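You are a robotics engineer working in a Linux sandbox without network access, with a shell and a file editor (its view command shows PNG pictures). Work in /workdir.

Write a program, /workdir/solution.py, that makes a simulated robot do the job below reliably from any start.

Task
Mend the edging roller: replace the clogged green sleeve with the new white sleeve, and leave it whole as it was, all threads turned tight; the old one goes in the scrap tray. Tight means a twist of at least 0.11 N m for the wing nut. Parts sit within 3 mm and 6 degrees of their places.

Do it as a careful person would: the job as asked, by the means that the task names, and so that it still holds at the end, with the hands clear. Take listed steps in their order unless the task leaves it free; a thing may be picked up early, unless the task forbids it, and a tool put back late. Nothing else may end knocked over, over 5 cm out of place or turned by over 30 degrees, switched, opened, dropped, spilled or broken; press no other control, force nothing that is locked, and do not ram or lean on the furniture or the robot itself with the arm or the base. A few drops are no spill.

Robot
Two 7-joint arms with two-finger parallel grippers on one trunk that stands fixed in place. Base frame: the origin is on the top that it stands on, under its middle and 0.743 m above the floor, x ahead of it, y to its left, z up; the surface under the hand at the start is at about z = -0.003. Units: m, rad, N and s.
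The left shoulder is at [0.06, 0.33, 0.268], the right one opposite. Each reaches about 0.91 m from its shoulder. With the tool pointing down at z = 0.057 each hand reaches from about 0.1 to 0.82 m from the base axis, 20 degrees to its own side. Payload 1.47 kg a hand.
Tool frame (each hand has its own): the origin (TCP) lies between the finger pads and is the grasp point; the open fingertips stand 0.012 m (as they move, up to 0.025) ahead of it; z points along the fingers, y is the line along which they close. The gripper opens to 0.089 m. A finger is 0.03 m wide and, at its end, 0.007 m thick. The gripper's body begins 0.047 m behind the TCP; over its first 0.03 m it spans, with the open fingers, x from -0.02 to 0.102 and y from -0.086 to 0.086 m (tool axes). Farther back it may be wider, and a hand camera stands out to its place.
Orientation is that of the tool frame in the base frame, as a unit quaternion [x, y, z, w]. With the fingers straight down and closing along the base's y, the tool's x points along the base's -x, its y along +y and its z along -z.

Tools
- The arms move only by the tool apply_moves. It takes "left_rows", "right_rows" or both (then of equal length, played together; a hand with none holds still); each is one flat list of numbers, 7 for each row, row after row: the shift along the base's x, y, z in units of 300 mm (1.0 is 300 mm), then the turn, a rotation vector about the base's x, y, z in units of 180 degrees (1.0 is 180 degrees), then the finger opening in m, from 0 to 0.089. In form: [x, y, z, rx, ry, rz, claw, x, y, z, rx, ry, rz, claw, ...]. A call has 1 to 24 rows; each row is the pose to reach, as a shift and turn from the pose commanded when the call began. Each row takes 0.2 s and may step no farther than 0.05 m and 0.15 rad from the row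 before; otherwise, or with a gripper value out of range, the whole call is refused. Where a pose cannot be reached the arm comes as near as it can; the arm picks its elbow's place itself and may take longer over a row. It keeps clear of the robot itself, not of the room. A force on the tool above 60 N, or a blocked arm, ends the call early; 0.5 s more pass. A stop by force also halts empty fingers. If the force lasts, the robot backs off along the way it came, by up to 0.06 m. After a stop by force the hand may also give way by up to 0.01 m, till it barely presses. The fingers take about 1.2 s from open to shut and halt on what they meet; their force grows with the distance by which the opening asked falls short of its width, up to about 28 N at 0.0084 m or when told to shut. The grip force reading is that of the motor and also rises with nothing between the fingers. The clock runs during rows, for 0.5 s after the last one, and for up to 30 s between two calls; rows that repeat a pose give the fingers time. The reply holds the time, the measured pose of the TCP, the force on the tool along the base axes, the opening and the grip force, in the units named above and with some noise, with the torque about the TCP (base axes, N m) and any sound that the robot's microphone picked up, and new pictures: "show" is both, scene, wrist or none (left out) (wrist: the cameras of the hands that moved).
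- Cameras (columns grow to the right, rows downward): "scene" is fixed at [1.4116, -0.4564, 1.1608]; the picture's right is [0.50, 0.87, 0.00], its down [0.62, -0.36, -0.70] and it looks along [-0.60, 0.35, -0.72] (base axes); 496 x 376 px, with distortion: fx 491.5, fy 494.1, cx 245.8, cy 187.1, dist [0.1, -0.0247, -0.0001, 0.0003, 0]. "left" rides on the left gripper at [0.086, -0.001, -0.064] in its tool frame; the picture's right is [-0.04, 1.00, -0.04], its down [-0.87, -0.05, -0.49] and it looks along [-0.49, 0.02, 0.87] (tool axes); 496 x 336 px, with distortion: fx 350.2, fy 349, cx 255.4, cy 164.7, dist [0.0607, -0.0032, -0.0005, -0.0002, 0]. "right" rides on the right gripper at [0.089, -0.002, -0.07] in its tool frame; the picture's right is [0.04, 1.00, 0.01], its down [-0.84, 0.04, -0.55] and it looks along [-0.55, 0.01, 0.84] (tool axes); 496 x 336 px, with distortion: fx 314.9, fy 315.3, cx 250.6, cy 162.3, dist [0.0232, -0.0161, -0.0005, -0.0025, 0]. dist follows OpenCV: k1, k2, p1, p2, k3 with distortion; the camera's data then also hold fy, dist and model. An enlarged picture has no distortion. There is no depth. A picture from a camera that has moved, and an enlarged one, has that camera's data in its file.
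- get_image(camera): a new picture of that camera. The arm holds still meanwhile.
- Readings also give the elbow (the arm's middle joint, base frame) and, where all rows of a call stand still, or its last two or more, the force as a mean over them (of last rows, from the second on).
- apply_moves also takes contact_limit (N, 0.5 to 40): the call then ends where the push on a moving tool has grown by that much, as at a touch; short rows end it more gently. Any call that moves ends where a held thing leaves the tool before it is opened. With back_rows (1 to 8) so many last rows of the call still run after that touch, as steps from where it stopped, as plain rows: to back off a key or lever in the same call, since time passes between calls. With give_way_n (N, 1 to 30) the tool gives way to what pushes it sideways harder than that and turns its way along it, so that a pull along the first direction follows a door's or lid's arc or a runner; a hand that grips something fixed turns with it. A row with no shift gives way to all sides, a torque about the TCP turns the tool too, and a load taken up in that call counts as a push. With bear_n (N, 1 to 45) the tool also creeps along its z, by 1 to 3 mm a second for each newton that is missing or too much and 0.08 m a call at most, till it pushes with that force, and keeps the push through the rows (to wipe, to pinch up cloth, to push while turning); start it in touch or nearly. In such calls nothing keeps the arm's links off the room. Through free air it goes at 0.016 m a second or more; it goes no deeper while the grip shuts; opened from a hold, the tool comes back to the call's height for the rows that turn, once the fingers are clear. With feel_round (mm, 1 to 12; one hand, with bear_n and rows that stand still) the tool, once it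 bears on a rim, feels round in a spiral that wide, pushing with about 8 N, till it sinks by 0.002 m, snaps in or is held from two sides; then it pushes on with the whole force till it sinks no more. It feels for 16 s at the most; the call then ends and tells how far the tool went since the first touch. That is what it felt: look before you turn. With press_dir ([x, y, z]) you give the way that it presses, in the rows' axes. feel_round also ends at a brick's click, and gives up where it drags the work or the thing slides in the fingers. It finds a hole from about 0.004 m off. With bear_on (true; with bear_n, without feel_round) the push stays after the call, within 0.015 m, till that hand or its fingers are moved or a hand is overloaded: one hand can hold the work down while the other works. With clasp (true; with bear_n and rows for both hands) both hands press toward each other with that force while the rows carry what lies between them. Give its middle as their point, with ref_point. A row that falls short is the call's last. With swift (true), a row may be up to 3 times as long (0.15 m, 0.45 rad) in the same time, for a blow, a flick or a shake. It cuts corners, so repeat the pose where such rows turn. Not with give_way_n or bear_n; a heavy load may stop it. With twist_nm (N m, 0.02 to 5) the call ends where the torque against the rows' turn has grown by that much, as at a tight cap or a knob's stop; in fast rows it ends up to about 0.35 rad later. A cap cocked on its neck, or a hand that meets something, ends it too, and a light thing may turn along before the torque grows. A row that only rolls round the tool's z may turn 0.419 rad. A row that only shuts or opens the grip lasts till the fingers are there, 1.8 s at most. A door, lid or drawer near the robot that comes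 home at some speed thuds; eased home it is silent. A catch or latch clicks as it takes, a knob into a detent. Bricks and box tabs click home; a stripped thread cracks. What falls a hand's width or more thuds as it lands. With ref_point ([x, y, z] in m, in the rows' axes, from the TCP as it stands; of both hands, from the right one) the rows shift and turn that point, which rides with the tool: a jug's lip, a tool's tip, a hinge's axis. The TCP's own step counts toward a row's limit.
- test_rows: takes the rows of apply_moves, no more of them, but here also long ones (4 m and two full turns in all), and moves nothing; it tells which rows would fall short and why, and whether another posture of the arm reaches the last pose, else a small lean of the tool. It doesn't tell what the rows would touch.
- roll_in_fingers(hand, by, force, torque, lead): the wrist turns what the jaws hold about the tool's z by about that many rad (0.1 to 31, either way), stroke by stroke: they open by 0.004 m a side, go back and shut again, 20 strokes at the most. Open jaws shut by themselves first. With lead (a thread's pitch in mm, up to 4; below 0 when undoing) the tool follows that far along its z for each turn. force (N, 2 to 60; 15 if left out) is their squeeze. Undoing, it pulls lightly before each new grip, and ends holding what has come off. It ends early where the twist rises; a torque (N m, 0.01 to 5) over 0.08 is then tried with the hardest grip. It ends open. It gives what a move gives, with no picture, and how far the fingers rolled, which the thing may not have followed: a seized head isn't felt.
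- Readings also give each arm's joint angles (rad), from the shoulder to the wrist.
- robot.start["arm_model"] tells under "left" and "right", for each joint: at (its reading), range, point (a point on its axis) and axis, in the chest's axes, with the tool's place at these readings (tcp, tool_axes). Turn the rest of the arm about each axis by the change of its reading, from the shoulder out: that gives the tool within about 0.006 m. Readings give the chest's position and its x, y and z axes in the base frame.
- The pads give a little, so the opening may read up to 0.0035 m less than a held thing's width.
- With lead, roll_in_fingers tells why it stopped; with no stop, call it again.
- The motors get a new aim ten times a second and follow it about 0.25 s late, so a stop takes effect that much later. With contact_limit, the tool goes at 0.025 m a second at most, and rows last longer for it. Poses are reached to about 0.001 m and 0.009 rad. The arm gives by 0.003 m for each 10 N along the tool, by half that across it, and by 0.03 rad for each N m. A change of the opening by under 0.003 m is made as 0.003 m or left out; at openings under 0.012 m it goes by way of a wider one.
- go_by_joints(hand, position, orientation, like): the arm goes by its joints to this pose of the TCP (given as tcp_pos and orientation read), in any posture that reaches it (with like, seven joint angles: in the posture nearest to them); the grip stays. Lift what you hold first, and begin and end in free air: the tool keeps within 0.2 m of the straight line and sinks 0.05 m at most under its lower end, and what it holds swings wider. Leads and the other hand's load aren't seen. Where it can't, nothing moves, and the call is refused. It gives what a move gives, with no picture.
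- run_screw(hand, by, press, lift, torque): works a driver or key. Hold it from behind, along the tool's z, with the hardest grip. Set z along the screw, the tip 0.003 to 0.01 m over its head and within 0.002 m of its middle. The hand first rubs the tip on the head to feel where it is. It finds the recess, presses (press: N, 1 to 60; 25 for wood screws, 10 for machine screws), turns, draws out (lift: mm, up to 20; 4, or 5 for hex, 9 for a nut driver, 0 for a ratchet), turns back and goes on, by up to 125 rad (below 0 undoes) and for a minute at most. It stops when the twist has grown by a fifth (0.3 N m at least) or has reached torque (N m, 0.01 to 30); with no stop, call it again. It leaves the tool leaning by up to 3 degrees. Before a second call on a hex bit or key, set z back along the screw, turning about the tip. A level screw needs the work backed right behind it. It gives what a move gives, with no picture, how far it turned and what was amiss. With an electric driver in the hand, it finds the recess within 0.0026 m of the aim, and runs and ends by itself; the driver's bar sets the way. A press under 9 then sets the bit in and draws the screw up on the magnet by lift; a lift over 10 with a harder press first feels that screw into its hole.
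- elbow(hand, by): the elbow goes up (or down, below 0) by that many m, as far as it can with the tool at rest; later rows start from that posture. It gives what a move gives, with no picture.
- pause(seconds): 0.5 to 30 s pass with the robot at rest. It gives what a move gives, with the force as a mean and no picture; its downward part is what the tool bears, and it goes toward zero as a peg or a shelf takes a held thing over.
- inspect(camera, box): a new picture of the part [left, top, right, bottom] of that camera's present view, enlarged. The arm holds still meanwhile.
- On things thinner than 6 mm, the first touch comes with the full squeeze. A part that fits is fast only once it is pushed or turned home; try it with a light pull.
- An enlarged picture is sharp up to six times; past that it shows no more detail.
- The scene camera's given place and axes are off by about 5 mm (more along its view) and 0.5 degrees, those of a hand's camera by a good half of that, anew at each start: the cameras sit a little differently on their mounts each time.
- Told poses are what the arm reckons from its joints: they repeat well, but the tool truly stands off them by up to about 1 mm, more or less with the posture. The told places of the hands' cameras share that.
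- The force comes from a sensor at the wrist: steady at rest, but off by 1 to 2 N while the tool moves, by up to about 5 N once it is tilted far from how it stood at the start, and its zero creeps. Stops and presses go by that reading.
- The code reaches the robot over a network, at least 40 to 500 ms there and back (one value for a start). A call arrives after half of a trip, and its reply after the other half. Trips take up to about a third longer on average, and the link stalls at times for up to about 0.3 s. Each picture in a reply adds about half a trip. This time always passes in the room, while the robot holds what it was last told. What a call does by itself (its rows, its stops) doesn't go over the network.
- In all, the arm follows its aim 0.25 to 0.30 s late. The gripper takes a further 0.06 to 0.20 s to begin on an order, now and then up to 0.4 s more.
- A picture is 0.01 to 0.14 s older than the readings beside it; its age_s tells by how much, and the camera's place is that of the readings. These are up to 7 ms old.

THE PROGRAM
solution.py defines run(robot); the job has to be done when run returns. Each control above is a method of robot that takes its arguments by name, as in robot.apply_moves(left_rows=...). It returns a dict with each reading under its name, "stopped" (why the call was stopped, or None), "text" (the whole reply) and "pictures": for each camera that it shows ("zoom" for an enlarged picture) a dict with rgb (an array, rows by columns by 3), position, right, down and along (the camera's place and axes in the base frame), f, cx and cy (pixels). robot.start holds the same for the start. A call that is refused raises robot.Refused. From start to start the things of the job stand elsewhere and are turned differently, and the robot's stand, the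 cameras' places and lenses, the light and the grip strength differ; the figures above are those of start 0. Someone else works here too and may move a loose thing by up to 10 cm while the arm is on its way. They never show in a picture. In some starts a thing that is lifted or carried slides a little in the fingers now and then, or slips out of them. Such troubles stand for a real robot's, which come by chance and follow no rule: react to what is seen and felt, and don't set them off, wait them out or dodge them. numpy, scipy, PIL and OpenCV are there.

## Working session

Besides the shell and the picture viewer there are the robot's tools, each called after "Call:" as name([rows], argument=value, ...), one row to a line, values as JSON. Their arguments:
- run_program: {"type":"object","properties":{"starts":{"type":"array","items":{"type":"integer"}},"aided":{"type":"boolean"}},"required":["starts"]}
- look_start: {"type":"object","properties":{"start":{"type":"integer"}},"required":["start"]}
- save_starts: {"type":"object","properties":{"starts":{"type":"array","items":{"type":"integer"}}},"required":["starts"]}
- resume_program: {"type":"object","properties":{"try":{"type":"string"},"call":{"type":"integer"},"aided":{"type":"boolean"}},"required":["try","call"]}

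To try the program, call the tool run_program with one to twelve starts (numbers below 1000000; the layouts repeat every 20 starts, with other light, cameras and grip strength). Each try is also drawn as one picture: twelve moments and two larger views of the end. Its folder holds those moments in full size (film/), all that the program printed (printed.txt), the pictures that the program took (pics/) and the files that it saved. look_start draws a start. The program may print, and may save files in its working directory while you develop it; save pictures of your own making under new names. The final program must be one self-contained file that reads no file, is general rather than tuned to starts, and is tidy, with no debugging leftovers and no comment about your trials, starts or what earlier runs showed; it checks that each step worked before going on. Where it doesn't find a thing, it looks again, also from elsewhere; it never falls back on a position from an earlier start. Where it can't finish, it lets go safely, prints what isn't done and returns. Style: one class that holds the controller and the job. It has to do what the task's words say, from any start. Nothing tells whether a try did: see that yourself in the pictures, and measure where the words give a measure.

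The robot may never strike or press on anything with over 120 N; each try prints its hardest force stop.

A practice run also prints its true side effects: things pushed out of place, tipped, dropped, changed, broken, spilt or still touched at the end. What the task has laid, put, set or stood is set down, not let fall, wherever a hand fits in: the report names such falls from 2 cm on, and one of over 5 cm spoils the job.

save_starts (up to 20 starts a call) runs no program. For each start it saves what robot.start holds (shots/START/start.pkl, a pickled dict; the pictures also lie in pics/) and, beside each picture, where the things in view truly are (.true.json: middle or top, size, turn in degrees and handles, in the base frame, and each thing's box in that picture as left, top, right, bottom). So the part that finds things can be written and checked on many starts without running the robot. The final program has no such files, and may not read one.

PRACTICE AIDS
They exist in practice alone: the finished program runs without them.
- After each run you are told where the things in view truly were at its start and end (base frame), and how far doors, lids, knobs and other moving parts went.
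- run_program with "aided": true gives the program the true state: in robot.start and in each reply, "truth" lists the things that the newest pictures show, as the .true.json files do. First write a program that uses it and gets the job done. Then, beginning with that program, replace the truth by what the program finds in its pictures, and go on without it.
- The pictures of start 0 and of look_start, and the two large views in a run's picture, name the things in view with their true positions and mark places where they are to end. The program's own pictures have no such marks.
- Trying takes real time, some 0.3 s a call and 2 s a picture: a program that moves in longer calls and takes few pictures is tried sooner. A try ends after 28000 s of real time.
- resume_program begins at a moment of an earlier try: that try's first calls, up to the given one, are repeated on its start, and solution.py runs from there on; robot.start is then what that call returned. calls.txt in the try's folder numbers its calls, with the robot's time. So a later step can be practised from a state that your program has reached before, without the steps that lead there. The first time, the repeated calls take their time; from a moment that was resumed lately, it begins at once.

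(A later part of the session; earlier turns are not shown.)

View /workdir/tmp/all_scene_0.png

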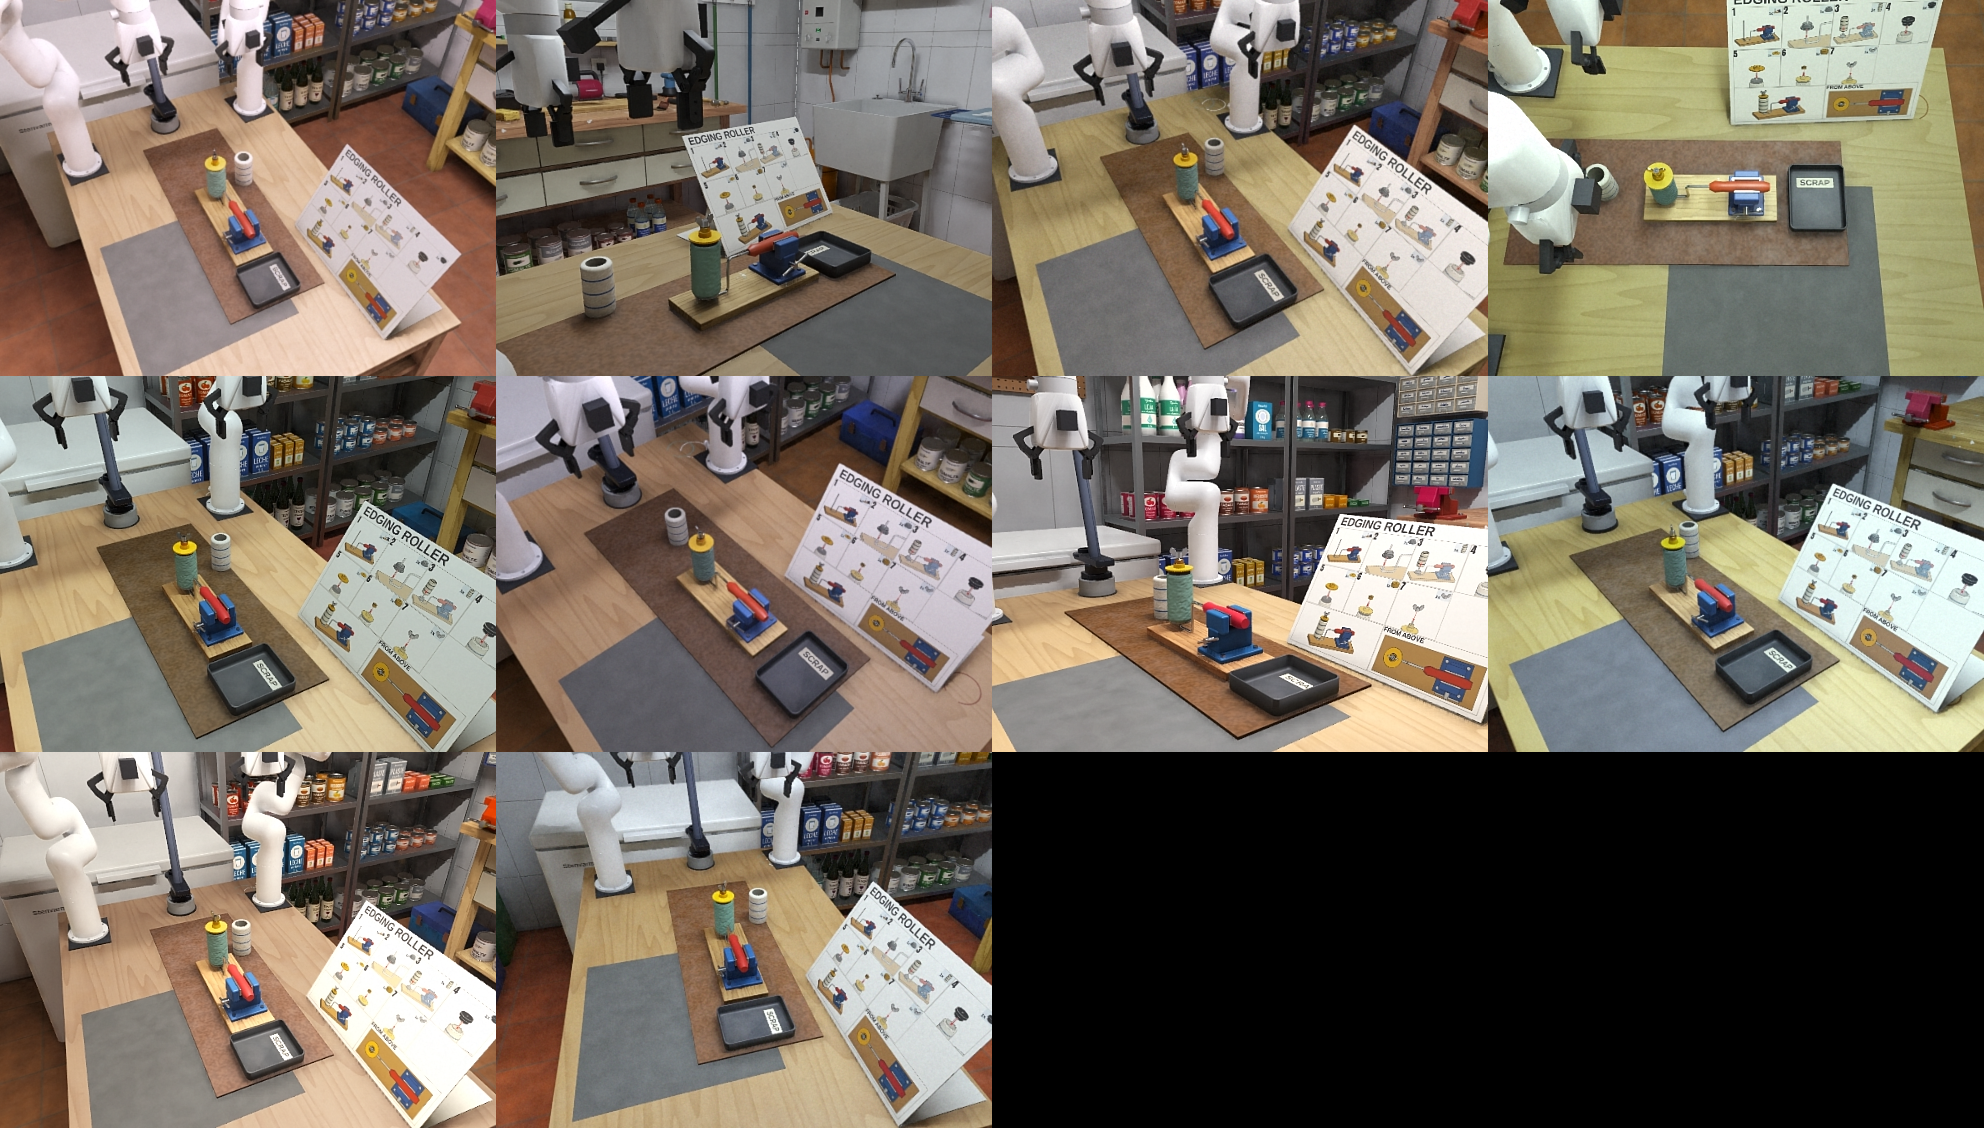

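View /workdir/tmp/all_scene_1.png

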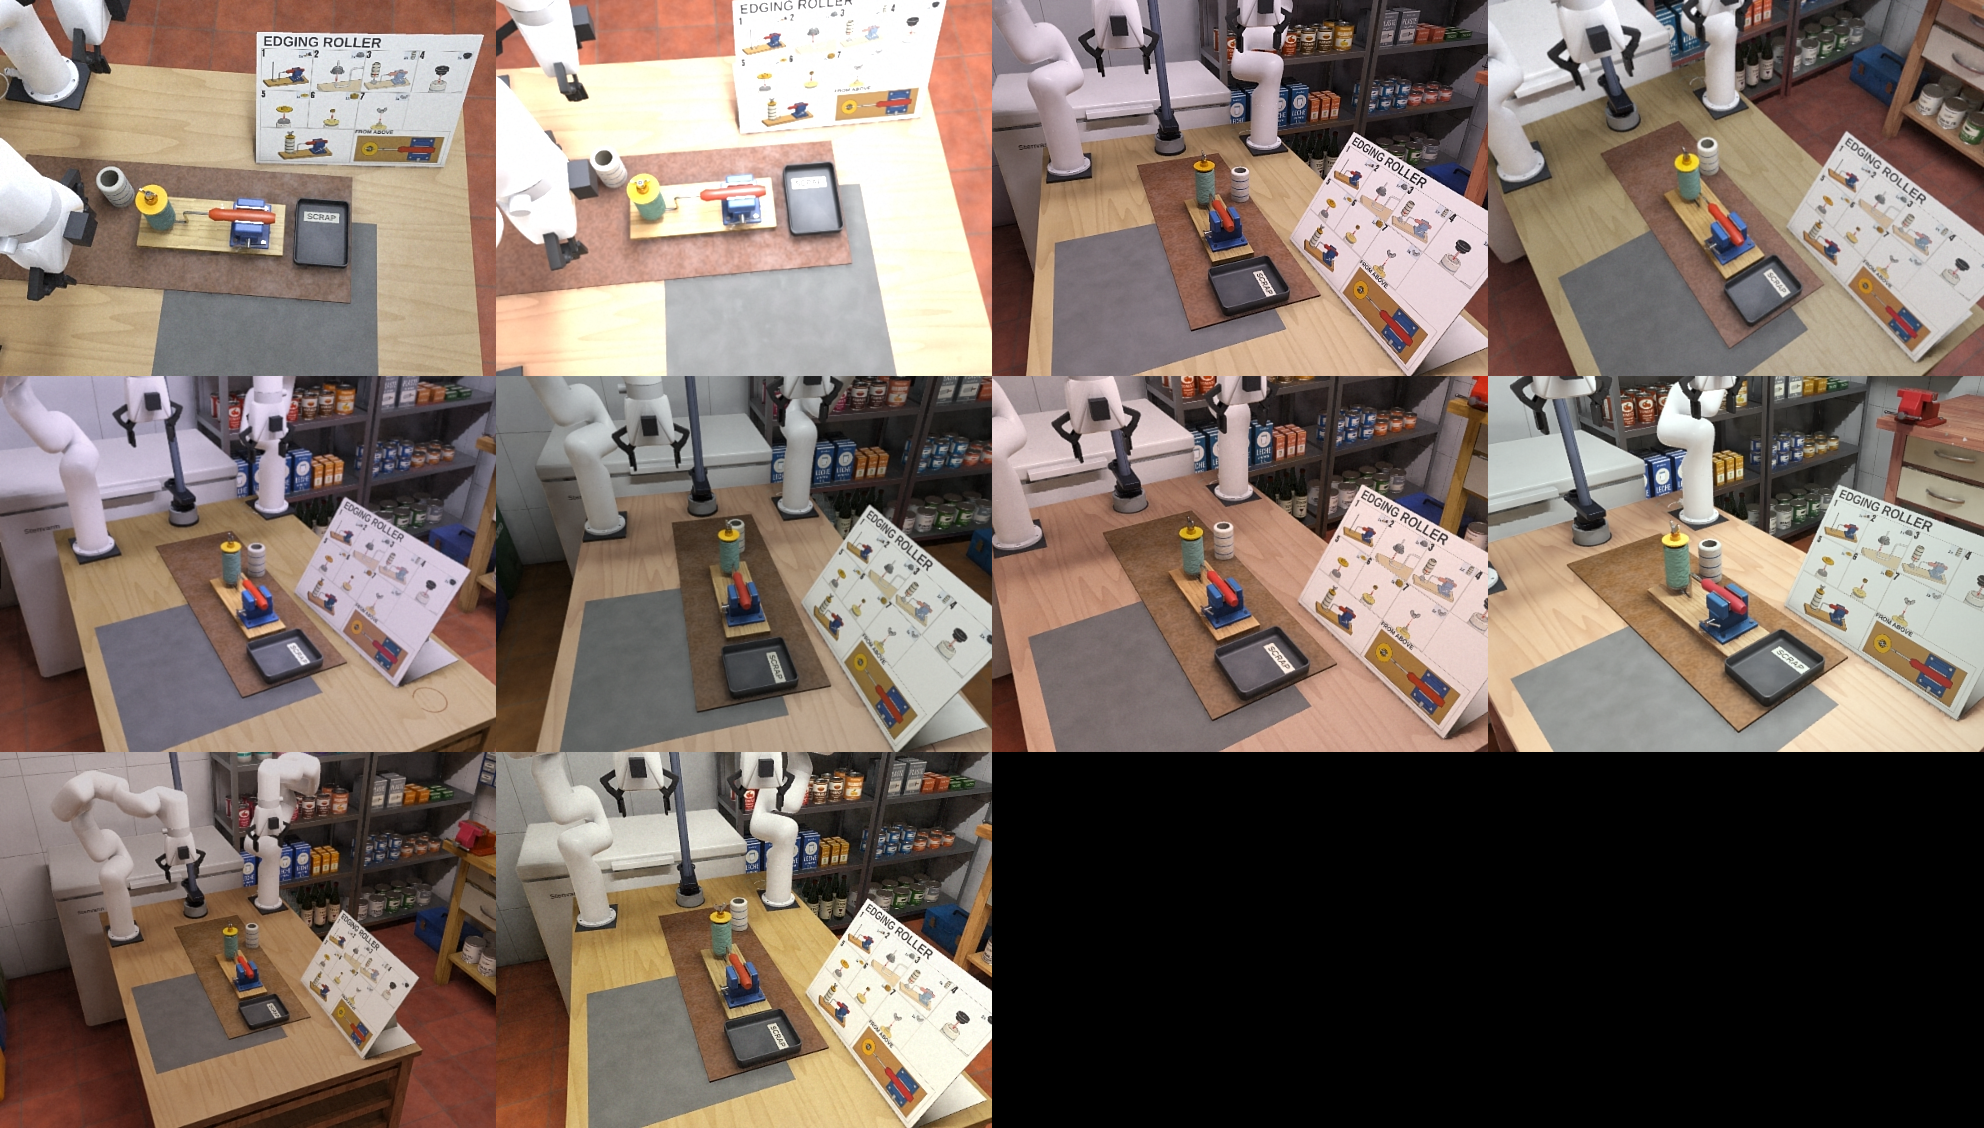

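View /workdir/tmp/all_left_0.png

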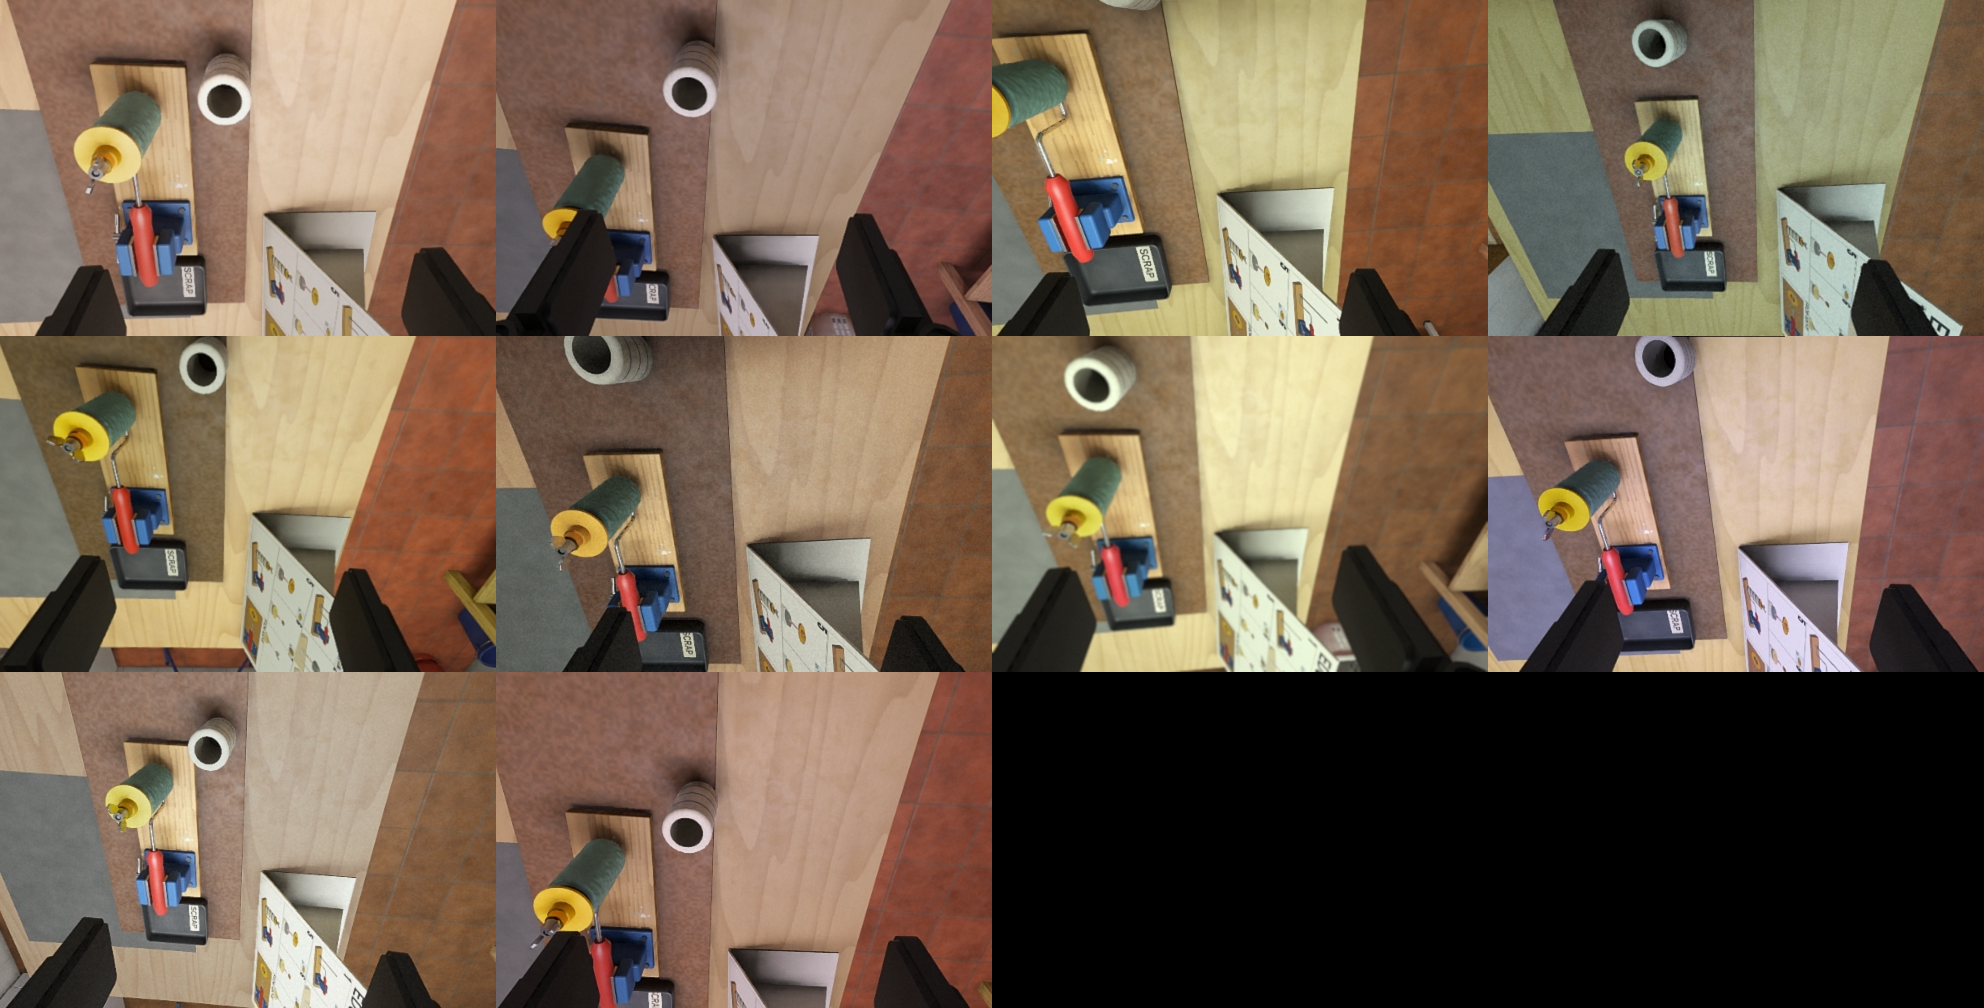

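```bash
cd /workdir; python3 -c "
import json,pickle,numpy as np
from scipy.spatial.transform import Rotation as R
np.set_printoptions(precision=3,suppress=True)
for s in range(20):
    p=pickle.load(open(f'shots/{s}/start.pkl','rb'))
    out=[s]
    for h in ['left','right']:
        c=p['pictures'][h]; r=R.from_quat(p[h+'_orientation']).as_matrix()
        out+=[np.array(p[h+'_tcp_pos']), r.T@(c['position']-p[h+'_tcp_pos']), r.T@c['along'], c['f']]
    c=p['pictures']['scene']
    print(*out, '|', c['position'], c['f'], p['chest position'])
"
```

```text
0 [0.369 0.132 0.409] [ 0.085 -0.001 -0.063] [-0.49   0.018  0.871] 350.2 [ 0.362 -0.15   0.469] [ 0.089 -0.001 -0.07 ] [-0.547  0.008  0.837] 314.9 | [ 1.412 -0.456  1.161] 491.5 [0.0, 0.0001, 0.2681]
1 [0.355 0.165 0.326] [ 0.092  0.004 -0.067] [-0.578  0.011  0.816] 320.8 [ 0.362 -0.148  0.396] [ 0.093  0.006 -0.067] [-0.581 -0.023  0.814] 282.7 | [ 0.031 -0.619  0.48 ] 473.7 [-0.0, 0.0001, 0.268]
2 [0.395 0.242 0.357] [ 0.087  0.006 -0.068] [-0.443  0.046  0.896] 296.3 [ 0.381 -0.09   0.353] [ 0.095 -0.002 -0.069] [-0.498  0.052  0.866] 299.5 | [ 1.224 -0.215  0.79 ] 438.3 [0.0002, -0.0, 0.268]
3 [0.36  0.153 0.383] [ 0.089  0.003 -0.064] [-0.454 -0.062  0.889] 275.3 [ 0.369 -0.13   0.381] [ 0.09  -0.    -0.068] [-0.488  0.007  0.873] 296.2 | [ 0.594 -0.305  1.044] 506.3 [-0.0001, -0.0001, 0.2681]
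4 [0.413 0.209 0.383] [ 0.091  0.006 -0.066] [-0.566  0.058  0.823] 287.1 [ 0.376 -0.109  0.404] [ 0.083 -0.003 -0.064] [-0.502 -0.016  0.865] 302.0 | [ 1.33  -0.258  0.734] 474.1 [-0.0001, -0.0002, 0.2682]
5 [0.351 0.173 0.326] [ 0.089 -0.004 -0.063] [-0.446 -0.039  0.894] 283.5 [ 0.363 -0.146  0.408] [ 0.09   0.005 -0.066] [-0.455 -0.047  0.889] 323.8 | [ 1.03  -0.364  0.884] 459.8 [0.0001, -0.0001, 0.2681]
6 [0.361 0.15  0.397] [ 0.085  0.003 -0.064] [-0.544  0.067  0.837] 295.2 [ 0.341 -0.192  0.348] [ 0.09  -0.001 -0.07 ] [-0.493 -0.049  0.869] 341.4 | [ 1.388 -0.558  0.368] 499.7 [-0.0, 0.0, 0.268]
7 [0.402 0.231 0.37 ] [ 0.083 -0.003 -0.064] [-0.461 -0.035  0.886] 299.4 [ 0.382 -0.086  0.35 ] [ 0.083 -0.004 -0.064] [-0.568  0.059  0.821] 324.5 | [ 1.338 -0.357  0.639] 461.2 [0.0001, -0.0001, 0.268]
8 [0.342 0.19  0.471] [ 0.089  0.002 -0.063] [-0.494 -0.031  0.869] 310.8 [ 0.366 -0.138  0.466] [ 0.094 -0.005 -0.068] [-0.56  -0.029  0.828] 278.8 | [ 1.369 -0.228  0.743] 406.1 [-0.0, -0.0002, 0.268]
9 [0.363 0.146 0.369] [ 0.087  0.002 -0.063] [-0.448 -0.027  0.893] 330.5 [ 0.353 -0.169  0.433] [ 0.086 -0.002 -0.064] [-0.495 -0.03   0.869] 306.7 | [ 1.431 -0.267  0.747] 406.3 [0.0002, 0.0, 0.2679]
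10 [0.342 0.19  0.395] [ 0.085  0.003 -0.067] [-0.569  0.054  0.821] 311.8 [ 0.37  -0.128  0.366] [ 0.086 -0.003 -0.068] [-0.561  0.032  0.827] 294.4 | [ 0.65  -0.273  1.07 ] 516.5 [-0.0002, -0.0001, 0.268]
11 [0.369 0.13  0.346] [ 0.092  0.003 -0.067] [-0.495 -0.004  0.869] 312.4 [ 0.363 -0.144  0.422] [ 0.092 -0.    -0.067] [-0.479  0.051  0.876] 328.9 | [ 0.537 -0.389  1.052] 511.4 [0.0, 0.0, 0.2679]
12 [0.333 0.206 0.402] [ 0.083 -0.001 -0.063] [-0.535  0.053  0.843] 298.4 [ 0.369 -0.132  0.378] [ 0.087 -0.002 -0.067] [-0.547 -0.051  0.836] 333.1 | [ 1.405 -0.161  0.644] 431.9 [-0.0002, -0.0001, 0.2678]
13 [0.339 0.196 0.436] [ 0.091  0.006 -0.063] [-0.554  0.04   0.832] 326.0 [ 0.383 -0.083  0.439] [ 0.09   0.004 -0.068] [-0.546  0.001  0.838] 298.5 | [ 1.15  -0.207  0.962] 437.3 [-0.0001, 0.0, 0.2681]
14 [0.366 0.138 0.328] [ 0.089 -0.004 -0.062] [-0.577  0.065  0.814] 331.6 [ 0.347 -0.182  0.415] [ 0.088 -0.003 -0.065] [-0.555 -0.066  0.829] 322.7 | [ 1.572 -0.539  0.814] 501.3 [0.0001, 0.0001, 0.2679]
15 [0.413 0.209 0.421] [ 0.092  0.004 -0.065] [-0.544 -0.023  0.839] 303.0 [ 0.369 -0.133  0.326] [ 0.087  0.004 -0.067] [-0.521  0.058  0.852] 277.7 | [ 1.325 -0.11   0.703] 409.6 [0.0001, 0.0001, 0.268]
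16 [0.422 0.192 0.361] [ 0.092  0.006 -0.066] [-0.582 -0.007  0.813] 323.9 [ 0.376 -0.108  0.33 ] [ 0.086 -0.002 -0.065] [-0.574  0.003  0.819] 282.2 | [ 1.366 -0.258  0.709] 476.2 [-0.0, -0.0001, 0.2679]
17 [0.321 0.225 0.396] [ 0.088 -0.003 -0.067] [-0.526 -0.069  0.848] 287.7 [ 0.372 -0.121  0.427] [ 0.094 -0.004 -0.069] [-0.525  0.04   0.85 ] 306.9 | [ 1.271 -0.41   0.649] 478.8 [0.0001, 0.0001, 0.2679]
18 [0.334 0.205 0.401] [ 0.091 -0.001 -0.064] [-0.538  0.052  0.841] 332.4 [ 0.369 -0.132  0.362] [ 0.085 -0.001 -0.067] [-0.492  0.002  0.871] 345.9 | [ 1.934 -0.509  1.115] 506.3 [-0.0, 0.0, 0.2679]
19 [0.346 0.185 0.438] [ 0.091 -0.004 -0.067] [-0.566  0.052  0.823] 281.7 [ 0.377 -0.105  0.454] [ 0.09   0.003 -0.064] [-0.477  0.033  0.878] 296.0 | [ 1.388 -0.078  0.741] 404.7 [0.0001, 0.0, 0.268]
```

```bash
cd /workdir; cat > solution.py <<'EOF'
import numpy as np, pickle, cv2
from scipy.spatial.transform import Rotation as R
def proj(c,p):
    d=np.array(p)-c['position']; z=d@c['along']
    return c['cx']+c['f']*(d@c['right'])/z, c['cy']+c.get('fy',c['f'])*(d@c['down'])/z
def run(robot):
    s=robot.start
    print(s.keys()); print(s['truth'])
    print([m for m in dir(robot) if not m.startswith('_')])
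    T={t['name']:t for t in (s['truth']['things'] if isinstance(s['truth'],dict) else s['truth'])}
    c=s['pictures']['scene']
    def zoom(cam,p,w):
        u,v=proj(s['pictures'][cam],p)
        r=robot.inspect(camera=cam,box=[int(u-w),int(v-w*.75),int(u+w),int(v+w*.75)])
        print(r['text']); z=r['pictures']['zoom']; print({k:(v if k!='rgb' else v.shape) for k,v in z.items()})
    zoom('scene',T['brass spacer']['centre'],40)
    zoom('scene',np.array(T['clogged green sleeve']['centre'])-[0,0,.04],40)
    zoom('scene',T['new white sleeve']['centre'],50)
    robot.inspect(camera='scene',box=[180,110,350,250])
    robot.inspect(camera='scene',box=[190,130,280,200])
    robot.inspect(camera='scene',box=[240,120,330,190])
    robot.inspect(camera='scene',box=[195,165,285,235])
EOF
```

```text
(no output)
```

Call:
run_program(starts=[1], aided=true)

```text
start 1: the program ran to its end; ended at 1 s after 7 calls; force stops 0; side effects: none; picture: runs/002_start1/film.png
truly, at the start (base frame, m): new white sleeve middle [0.388, 0.12, 0.05], turned 138.0 degrees; grey inner hub middle [0.527, -0.012, 0.043], turned -5.0 degrees; black end plug middle [0.527, -0.012, 0.134], turned -5.0 degrees; yellow edge guard middle [0.527, -0.012, 0.152], turned -5.0 degrees; brass spacer middle [0.527, -0.012, 0.162], turned -5.0 degrees; wing nut middle [0.527, -0.012, 0.177], turned -5.0 degrees; clogged green sleeve middle [0.527, -0.012, 0.088], turned -5.0 degrees; roller scrap top [0.856, -0.042, 0.005], turned -5.0 degrees; repair board middle [0.558, -0.015, -0.002], turned -5.0 degrees
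truly, at the end (base frame, m): new white sleeve middle [0.388, 0.12, 0.05], turned 138.0 degrees; grey inner hub middle [0.527, -0.012, 0.043], turned -5.0 degrees; black end plug middle [0.527, -0.012, 0.134], turned -5.0 degrees; yellow edge guard middle [0.527, -0.012, 0.152], turned -5.0 degrees; brass spacer middle [0.527, -0.012, 0.162], turned -5.0 degrees; wing nut middle [0.527, -0.012, 0.177], turned -5.0 degrees; clogged green sleeve middle [0.527, -0.012, 0.088], turned -5.0 degrees; roller scrap top [0.856, -0.042, 0.005], turned -5.0 degrees; repair board middle [0.558, -0.015, -0.002], turned -5.0 degrees
er_gap', 'left_finger_force', 'left_joint angles', 'left_elbow', 'right_tcp_pos', 'right_orientation', 'right_ft_force', 'right_wrist_torque', 'right_finger_gap', 'right_finger_force', 'right_joint angles', 'right_elbow', 'chest position', 'chest axes', 'truth', 'pictures', 'arm_model'])
[{'name': 'new white sleeve', 'centre': [0.388, 0.12, 0.05], 'size': [0.053, 0.052, 0.098], 'yaw': 138.0, 'tilt': 0, 'foot_top_z': [0.001, 0.099]}, {'name': 'grey inner hub', 'centre': [0.527, -0.012, 0.043], 'size': [0.045, 0.043, 0.018], 'yaw': -5.0, 'tilt': 0, 'foot_top_z': [0.034, 0.052]}, {'name': 'black end plug', 'centre': [0.527, -0.012, 0.134], 'size': [0.045, 0.043, 0.023], 'yaw': -5.0, 'tilt': 0, 'foot_top_z': [0.123, 0.146]}, {'name': 'yellow edge guard', 'centre': [0.527, -0.012, 0.152], 'size': [0.057, 0.057, 0.012], 'yaw': -5.0, 'tilt': 0, 'foot_top_z': [0.146, 0.157]}, {'name': 'brass spacer', 'centre': [0.527, -0.012, 0.162], 'size': [0.018, 0.017, 0.009], 'yaw': -5.0, 'tilt': 0, 'foot_top_z': [0.157, 0.166]}, {'name': 'wing nut', 'centre': [0.527, -0.012, 0.177], 'size': [0.037, 0.014, 0.02], 'yaw': -5.0, 'tilt': 0, 'foot_top_z': [0.167, 0.187]}, {'name':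 'clogged green sleeve', 'centre': [0.527, -0.012, 0.088], 'size': [0.053, 0.052, 0.098], 'yaw': -5.0, 'tilt': 0, 'foot_top_z': [0.038, 0.137]}, {'name': 'roller scrap', 'top': [0.856, -0.042, 0.005], 'size': [0.123, 0.148], 'yaw': -5.0}, {'name': 'repair board', 'centre': [0.558, -0.015, -0.002], 'size': [0.729, 0.274, 0.006], 'yaw': -5.0, 'tilt': 0, 'foot_top_z': [-0.005, 0.001]}]
['Refused', 'start']
6.22 times; it has an f, cx and cy of its own
{'position': array([ 0.0311, -0.6191,  0.48  ]), 'right': array([ 0.7036, -0.7106,  0.    ]), 'down': array([-0.2238, -0.2216, -0.9491]), 'along': array([ 0.6745,  0.6678, -0.3149]), 'f': 2946.8, 'cx': 538.7, 'cy': -5.1, 'age_s': 0.066, 'rgb': (375, 496, 3)}
6.23 times; it has an f, cx and cy of its own
{'position': array([ 0.0311, -0.6191,  0.48  ]), 'right': array([ 0.7036, -0.7106,  0.    ]), 'down': array([-0.2238, -0.2216, -0.9491]), 'along': array([ 0.6745,  0.6678, -0.3149]), 'f': 2949.8, 'cx': 526.0, 'cy': -357.8, 'age_s': 0.119, 'rgb': (375, 496, 3)}
5.03 times; it has an f, cx and cy of its own
{'position': array([ 0.0311, -0.6191,  0.48  ]), 'right': array([ 0.7036, -0.7106,  0.    ]), 'down': array([-0.2238, -0.2216, -0.9491]), 'along': array([ 0.6745,  0.6678, -0.3149]), 'f': 2380.9, 'cx': 989.6, 'cy': -252.0, 'age_s': 0.069, 'rgb': (375, 496, 3)}
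```

```bash
cd /workdir; ls -R runs/002_start1; cat runs/002_start1/calls.txt; cat > mont.py <<'EOF'
import sys,glob,numpy as np
from PIL import Image, ImageDraw
out=sys.argv[1]; cols=int(sys.argv[2]); fs=sys.argv[3:]
ims=[Image.open(f).convert('RGB') for f in fs]
w=max(i.width for i in ims); h=max(i.height for i in ims)
rows=(len(ims)+cols-1)//cols
M=Image.new('RGB',(w*cols,h*rows))
for k,i in enumerate(ims):
    ImageDraw.Draw(i).text((2,2),fs[k].replace('runs/','').replace('pics/',''),fill=(0,255,0))
    M.paste(i,((k%cols)*w,(k//cols)*h))
M.save(out)
EOF
python3 mont.py tmp/m.png 4 runs/002_start1/pics/*zoom*.png
```

```text
runs/002_start1:
calls.txt
film
film.png
pics
printed.txt
solution.py

runs/002_start1/film:
00_0s.png
01_0s.png
02_0s.png
03_0s.png
04_0s.png
05_0s.png
06_1s.png
07_1s.png
08_1s.png
09_1s.png
10_1s.png
11_1s.png

runs/002_start1/pics:
000_left.json
000_left.png
000_right.json
000_right.png
000_scene.json
000_scene.png
001_zoom.json
001_zoom.png
002_zoom.json
002_zoom.png
003_zoom.json
003_zoom.png
004_zoom.json
004_zoom.png
005_zoom.json
005_zoom.png
006_zoom.json
006_zoom.png
007_zoom.json
007_zoom.png
1 0.1 s inspect
2 0.2 s inspect
3 0.4 s inspect
4 0.5 s inspect
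5 0.6 s inspect
6 0.8 s inspect
7 0.9 s inspect
```

View /workdir/tmp/m.png

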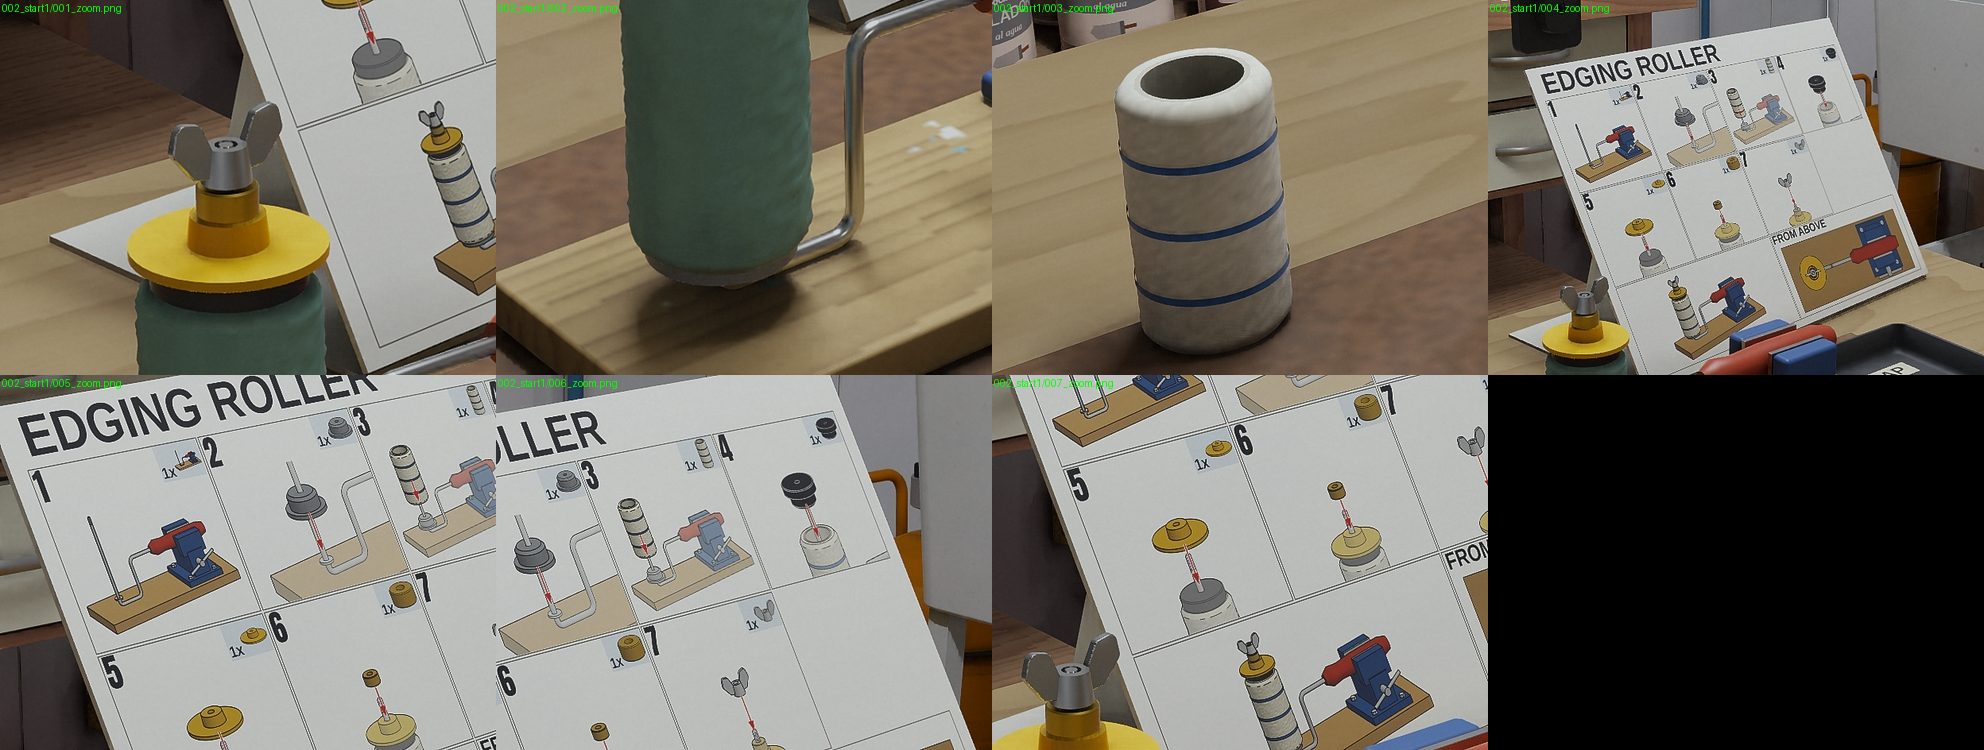

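```bash
cd /workdir; mkdir -p dev; cat > dev/base.py <<'EOF'
import numpy as np, pickle, cv2, time
from scipy.spatial.transform import Rotation as Rot
np.set_printoptions(precision=4,suppress=True,linewidth=200)
UP=np.array([0,0,1.])
def proj(c,p):
    d=np.array(p)-c['position']; z=d@c['along']
    return c['cx']+c['f']*(d@c['right'])/z, c['cy']+c.get('fy',c['f'])*(d@c['down'])/z, z
def tool(az,tilt=0.):
    # tool x at azimuth az; tilt>0 swings the fingers toward tool x
    return Rot.from_euler('z',az).as_matrix()@np.diag([1.,-1,-1])@Rot.from_euler('y',tilt).as_matrix()
def tip(gap):
    return 0.012+np.sqrt(0.055**2-(gap/2-0.009)**2)-0.042
class B:
    def __init__(s,robot):
        s.robot=robot; s.last=robot.start; s.n=0
        s.claw={h:(0.089 if s.last[h+'_finger_gap']>0.085 else (0. if s.last[h+'_finger_force']>10 else s.last[h+'_finger_gap'])) for h in('left','right')}
        s.T={}; s.note(robot.start); s.cam={}
        for h in('left','right','scene'):
            if h in robot.start.get('pictures',{}): c=robot.start['pictures'][h]
            else: c=s.call('get_image',camera=h)['pictures'][h]
            if h!='scene':
                p,R=s.pose(h); c=dict(c); c['position']=R.T@(c['position']-p)
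                for k in('right','down','along'): c[k]=R.T@c[k]
            s.cam[h]=c
    def note(s,r):
        for t in r.get('truth',[]) or []: s.T[t['name']]=t
    def call(s,name,**k):
        r=getattr(s.robot,name)(**k); s.n+=1; s.note(r)
        if 'right_tcp_pos' in r: s.last=r
        return r
    def pose(s,h='right'):
        return np.array(s.last[h+'_tcp_pos']),Rot.from_quat(s.last[h+'_orientation']).as_matrix()
    def st(s,tag,h='right'):
        p,R=s.pose(h); r=s.last
        extra=[l for l in r['text'].split('\n') if not l.startswith(('left_','right_','chest','time_s'))]
        print(s.n,f"{r['time_s']:.1f}",tag,p,'az %.1f'%np.degrees(np.arctan2(R[1,0],R[0,0])),'z',R[:2,2],'F',r[h+'_ft_force'],'T',r[h+'_wrist_torque'],'gap',r[h+'_finger_gap'],r[h+'_finger_force'],'q7',r[h+'_joint angles'][6],r['stopped'] or '',extra or '')
    def rows(s,h,way,step=0.04):
        rows=[]; p0=np.zeros(3); r0=np.zeros(3); z=s.pose(h)[1][:,2]
        for w in way:
            dp,rv,g=np.array(w[0],float),np.array(w[1],float),w[2]
            if g is not None: s.claw[h]=g
            a=np.linalg.norm(rv-r0)
            roll=a>0 and np.linalg.norm(np.cross((rv-r0)/a,z))<0.02 and np.linalg.norm(dp-p0)<0.003
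            n=max(1,int(np.ceil(np.linalg.norm(dp-p0)/step)),int(np.ceil(a/(0.4 if roll else 0.14))),w[3] if len(w)>3 else 1)
            for i in range(1,n+1):
                rows.append(np.r_[p0+(dp-p0)*i/n,r0+(rv-r0)*i/n,s.claw[h]])
            p0,r0=dp,rv
        return rows
    def rel(s,way,h='right',step=0.04,**k):
        rows=s.rows(h,way,step); p0=np.zeros(3); R0=Rot.identity()
        while rows:
            part,rows=rows[:24],rows[24:]
            flat=[float(x) for r in part for x in np.r_[(r[:3]-p0)/0.3,(Rot.from_rotvec(r[3:6])*R0.inv()).as_rotvec()/np.pi,r[6]]]
            r=s.call('apply_moves',**{h+'_rows':flat},**k)
            if r['stopped']: break
            p0=part[-1][:3]; R0=Rot.from_rotvec(part[-1][3:6])
        return r
    def go(s,p,R=None,g=None,h='right',**k):
        p0,R0=s.pose(h)
        rv=np.zeros(3) if R is None else Rot.from_matrix(R@R0.T).as_rotvec()
        return s.rel([(np.array(p)-p0,rv,g)],h,**k)
    def grip(s,g,h='right'):
        return s.rel([((0,0,0),(0,0,0),g)],h)
    def zoom(s,cam,p,half):
        c=dict(s.cam[cam])
        if cam!='scene':
            t,R=s.pose(cam); c['position']=t+R@c['position']
            for k in('right','down','along'): c[k]=R@c[k]
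        u,v,z=proj(c,p); H,W=c['rgb'].shape[:2]
        w=min(max(c['f']*half/z,W/12),W/2); hh=w*H/W
        u=np.clip(u,w,W-w); v=np.clip(v,hh,H-hh)
        return s.call('inspect',camera=cam,box=[int(u-w),int(v-hh),int(u+w),int(v+hh)])['pictures']['zoom']
    def pic(s,cam): return s.call('get_image',camera=cam)['pictures'][cam]
EOF
cat > dev/e1.py <<'EOF'
def run(robot):
    b=B(robot); T=b.T; t0=time.time()
    nut=T['wing nut']; A=np.array(nut['centre']); top=nut['foot_top_z'][1]; A[2]=0
    # left hand as observer
    az=np.radians(120)
    Rl=tool(az,-np.radians(45))
    campos=A+UP*(top+0.04)+0.27*np.array([np.cos(az),np.sin(az),0])
    Rl=tool(az-np.pi,np.radians(75))
    campos=A+UP*(top+0.12)+0.27*np.array([np.cos(az),np.sin(az),0])
    b.rel([((0,0.12,0.03),(0,0,np.radians(120)),None)],'left'); b.st('left','left')
    yaw=np.radians(nut['yaw']); yaw=(yaw+np.pi*0.75)%np.pi-np.pi*0.75
    b.rel([((0,0,0),(0,0,-np.pi/2),None)]); b.st('turn')
    b.go(A+UP*(top+0.05),tool(np.pi/2)); b.st('hover')
    b.go(A+UP*(top+0.05),tool(np.pi/2)); b.st('hover')
    b.pic('right'); b.zoom('right',A+UP*(top-0.03),0.055)
    for i in range(2):
        b.rel([((0,0,0),(0,0,-np.pi/2),None)]); b.st('turn')
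        b.zoom('right',A+UP*(top-0.03),0.055)
    b.go(A+UP*(top+0.05),tool(yaw),0.0); b.st('hover')
    b.grip(0.); b.st('shut')
    b.pic('right')
    b.rel([((0,0,-0.035),(0,0,0),None)],step=0.002,contact_limit=3); b.st('touch'); print('top',top)
    b.call('pause',seconds=0.5); b.st('pause')
    b.rel([((0,0,0),(0,0,0),None)]); b.st('still')
    for i in range(4):
        b.rel([((0,0,0.0005),(0,0,0),None)]); b.st('up')
    b.go(A+UP*(top+0.035),tool(yaw),0.02); b.st('hover')
    b.go(A+UP*(top+0.0245-0.007),tool(yaw),0.02); b.st('down')
    b.grip(0.); b.st('shut')
    b.zoom('right',A+UP*(top-0.01),0.04); b.zoom('scene',A+UP*(top-0.01),0.04)
    for k in range(3):
        for i in range(2):
            b.rel([((0,0,0),(0,0,np.pi/2),None)]); b.st('undo')
        b.grip(0.055); b.st('open')
        b.zoom('scene',A+UP*(top-0.01),0.04); print(T['wing nut'])
        b.rel([((0,0,0.001),(0,0,-np.pi+1e-4),None)]); b.st('back')
        b.grip(0.); b.st('shut')
    print(time.time()-t0)
EOF
cat dev/base.py dev/e1.py > solution.py
```

```text
(no output)
```

Call:
run_program(starts=[1], aided=true)

```text
start 1: the program ran to its end; ended at 56 s after 43 calls; force stops 0; side effects: roller nut is still touched; picture: runs/003_start1/film.png
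truly, at the start (base frame, m): new white sleeve middle [0.388, 0.12, 0.05], turned 138.0 degrees; grey inner hub middle [0.527, -0.012, 0.043], turned -5.0 degrees; black end plug middle [0.527, -0.012, 0.134], turned -5.0 degrees; yellow edge guard middle [0.527, -0.012, 0.152], turned -5.0 degrees; brass spacer middle [0.527, -0.012, 0.162], turned -5.0 degrees; wing nut middle [0.527, -0.012, 0.177], turned -5.0 degrees; clogged green sleeve middle [0.527, -0.012, 0.088], turned -5.0 degrees; roller scrap top [0.856, -0.042, 0.005], turned -5.0 degrees; repair board middle [0.558, -0.015, -0.002], turned -5.0 degrees
truly, at the end (base frame, m): new white sleeve middle [0.388, 0.12, 0.05], turned 138.0 degrees; grey inner hub middle [0.527, -0.013, 0.043], turned -5.0 degrees; black end plug middle [0.527, -0.013, 0.134], turned -5.0 degrees; yellow edge guard middle [0.527, -0.013, 0.152], turned -5.0 degrees; brass spacer middle [0.527, -0.013, 0.162], turned -5.0 degrees; wing nut middle [0.526, -0.013, 0.179], turned 175.0 degrees; clogged green sleeve middle [0.527, -0.013, 0.088], turned -5.0 degrees; roller scrap top [0.856, -0.042, 0.005], turned -5.0 degrees; repair board middle [0.558, -0.015, -0.002], turned -5.0 degrees; clamped roller frame middle [0.625, -0.021, 0.09], turned -5.0 degrees; scrap tray middle [0.856, -0.042, 0.017], turned -5.0 degrees
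 [ 0.5265 -0.0123  0.205 ] az -5.2 z [0.0002 0.004 ] F [-0.3, -0.6, 0.1] T [-0.01, -0.03, -0.01] gap 0.0032 25.1 q7 0.597  ["right joints allow a turn about the tool's z of: [2.967, -3.84]"]
32 40.1 undo [ 0.5265 -0.0121  0.2053] az 85.1 z [-0.0042  0.0016] F [0.0, 0.2, -0.1] T [-0.01, 0.02, -0.01] gap 0.0032 25.3 q7 -0.93  ["right joints allow a turn about the tool's z of: [4.538, -2.269]"]
33 41.5 undo [ 0.5263 -0.0123  0.2055] az 175.2 z [-0.002   0.0001] F [0.4, -0.5, 0.1] T [0.01, 0.03, -0.03] gap 0.0032 25.3 q7 -2.447  ["right joints allow a turn about the tool's z of: [6.109, -0.698]"]
34 42.9 open [ 0.5262 -0.0121  0.2055] az 175.0 z [-0.002   0.0001] F [0.2, -0.2, 0.0] T [0.03, 0.03, 0.0] gap 0.0547 0.1 q7 -2.442  ["right joints allow a turn about the tool's z of: [6.109, -0.698]"]
{'name': 'wing nut', 'centre': [0.526, -0.013, 0.178], 'size': [0.037, 0.014, 0.02], 'yaw': -5.0, 'tilt': 0, 'foot_top_z': [0.168, 0.188]}
36 45.3 back [ 0.5264 -0.0125  0.2061] az -5.2 z [0.0002 0.004 ] F [0.1, 0.0, -0.1] T [0.0, 0.0, -0.01] gap 0.0547 0.0 q7 0.59  ["right joints allow a turn about the tool's z of: [2.967, -3.84]"]
37 47.1 shut [ 0.5264 -0.0124  0.2062] az -5.0 z [0.0002 0.004 ] F [0.1, 0.2, 0.0] T [0.0, -0.01, 0.0] gap 0.0032 25.1 q7 0.59  ["right joints allow a turn about the tool's z of: [2.967, -3.84]"]
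38 48.6 undo [ 0.5264 -0.0123  0.2064] az 85.1 z [-0.0014  0.0015] F [-0.2, 0.0, -0.1] T [0.03, 0.0, -0.03] gap 0.0032 24.7 q7 -0.923  ["right joints allow a turn about the tool's z of: [4.538, -2.269]"]
39 50.0 undo [ 0.5262 -0.0124  0.2068] az 174.8 z [-0.002   0.0001] F [0.0, -0.3, 0.2] T [0.01, 0.0, -0.01] gap 0.0032 25.4 q7 -2.443  ["right joints allow a turn about the tool's z of: [6.109, -0.698]"]
40 51.6 open [ 0.5262 -0.0123  0.2067] az 174.8 z [-0.002   0.0001] F [0.0, -0.2, 0.2] T [0.03, 0.0, 0.0] gap 0.0545 0.1 q7 -2.445  ["right joints allow a turn about the tool's z of: [6.109, -0.698]"]
{'name': 'wing nut', 'centre': [0.526, -0.013, 0.179], 'size': [0.037, 0.014, 0.02], 'yaw': 175.0, 'tilt': 0, 'foot_top_z': [0.169, 0.189]}
42 54.0 back [ 0.5263 -0.0127  0.207 ] az -5.2 z [-0.0017  0.0061] F [0.1, -0.2, -0.1] T [0.03, 0.0, -0.01] gap 0.0545 0.1 q7 0.6  ["right joints allow a turn about the tool's z of: [2.967, -3.84]"]
43 55.6 shut [ 0.5264 -0.0121  0.2075] az -5.0 z [0.0001 0.002 ] F [-1.5, -0.6, 0.9] T [0.02, 0.05, -0.01] gap 0.0032 25.4 q7 0.602  ["right joints allow a turn about the tool's z of: [2.967, -3.84]"]
90.87556743621826
```

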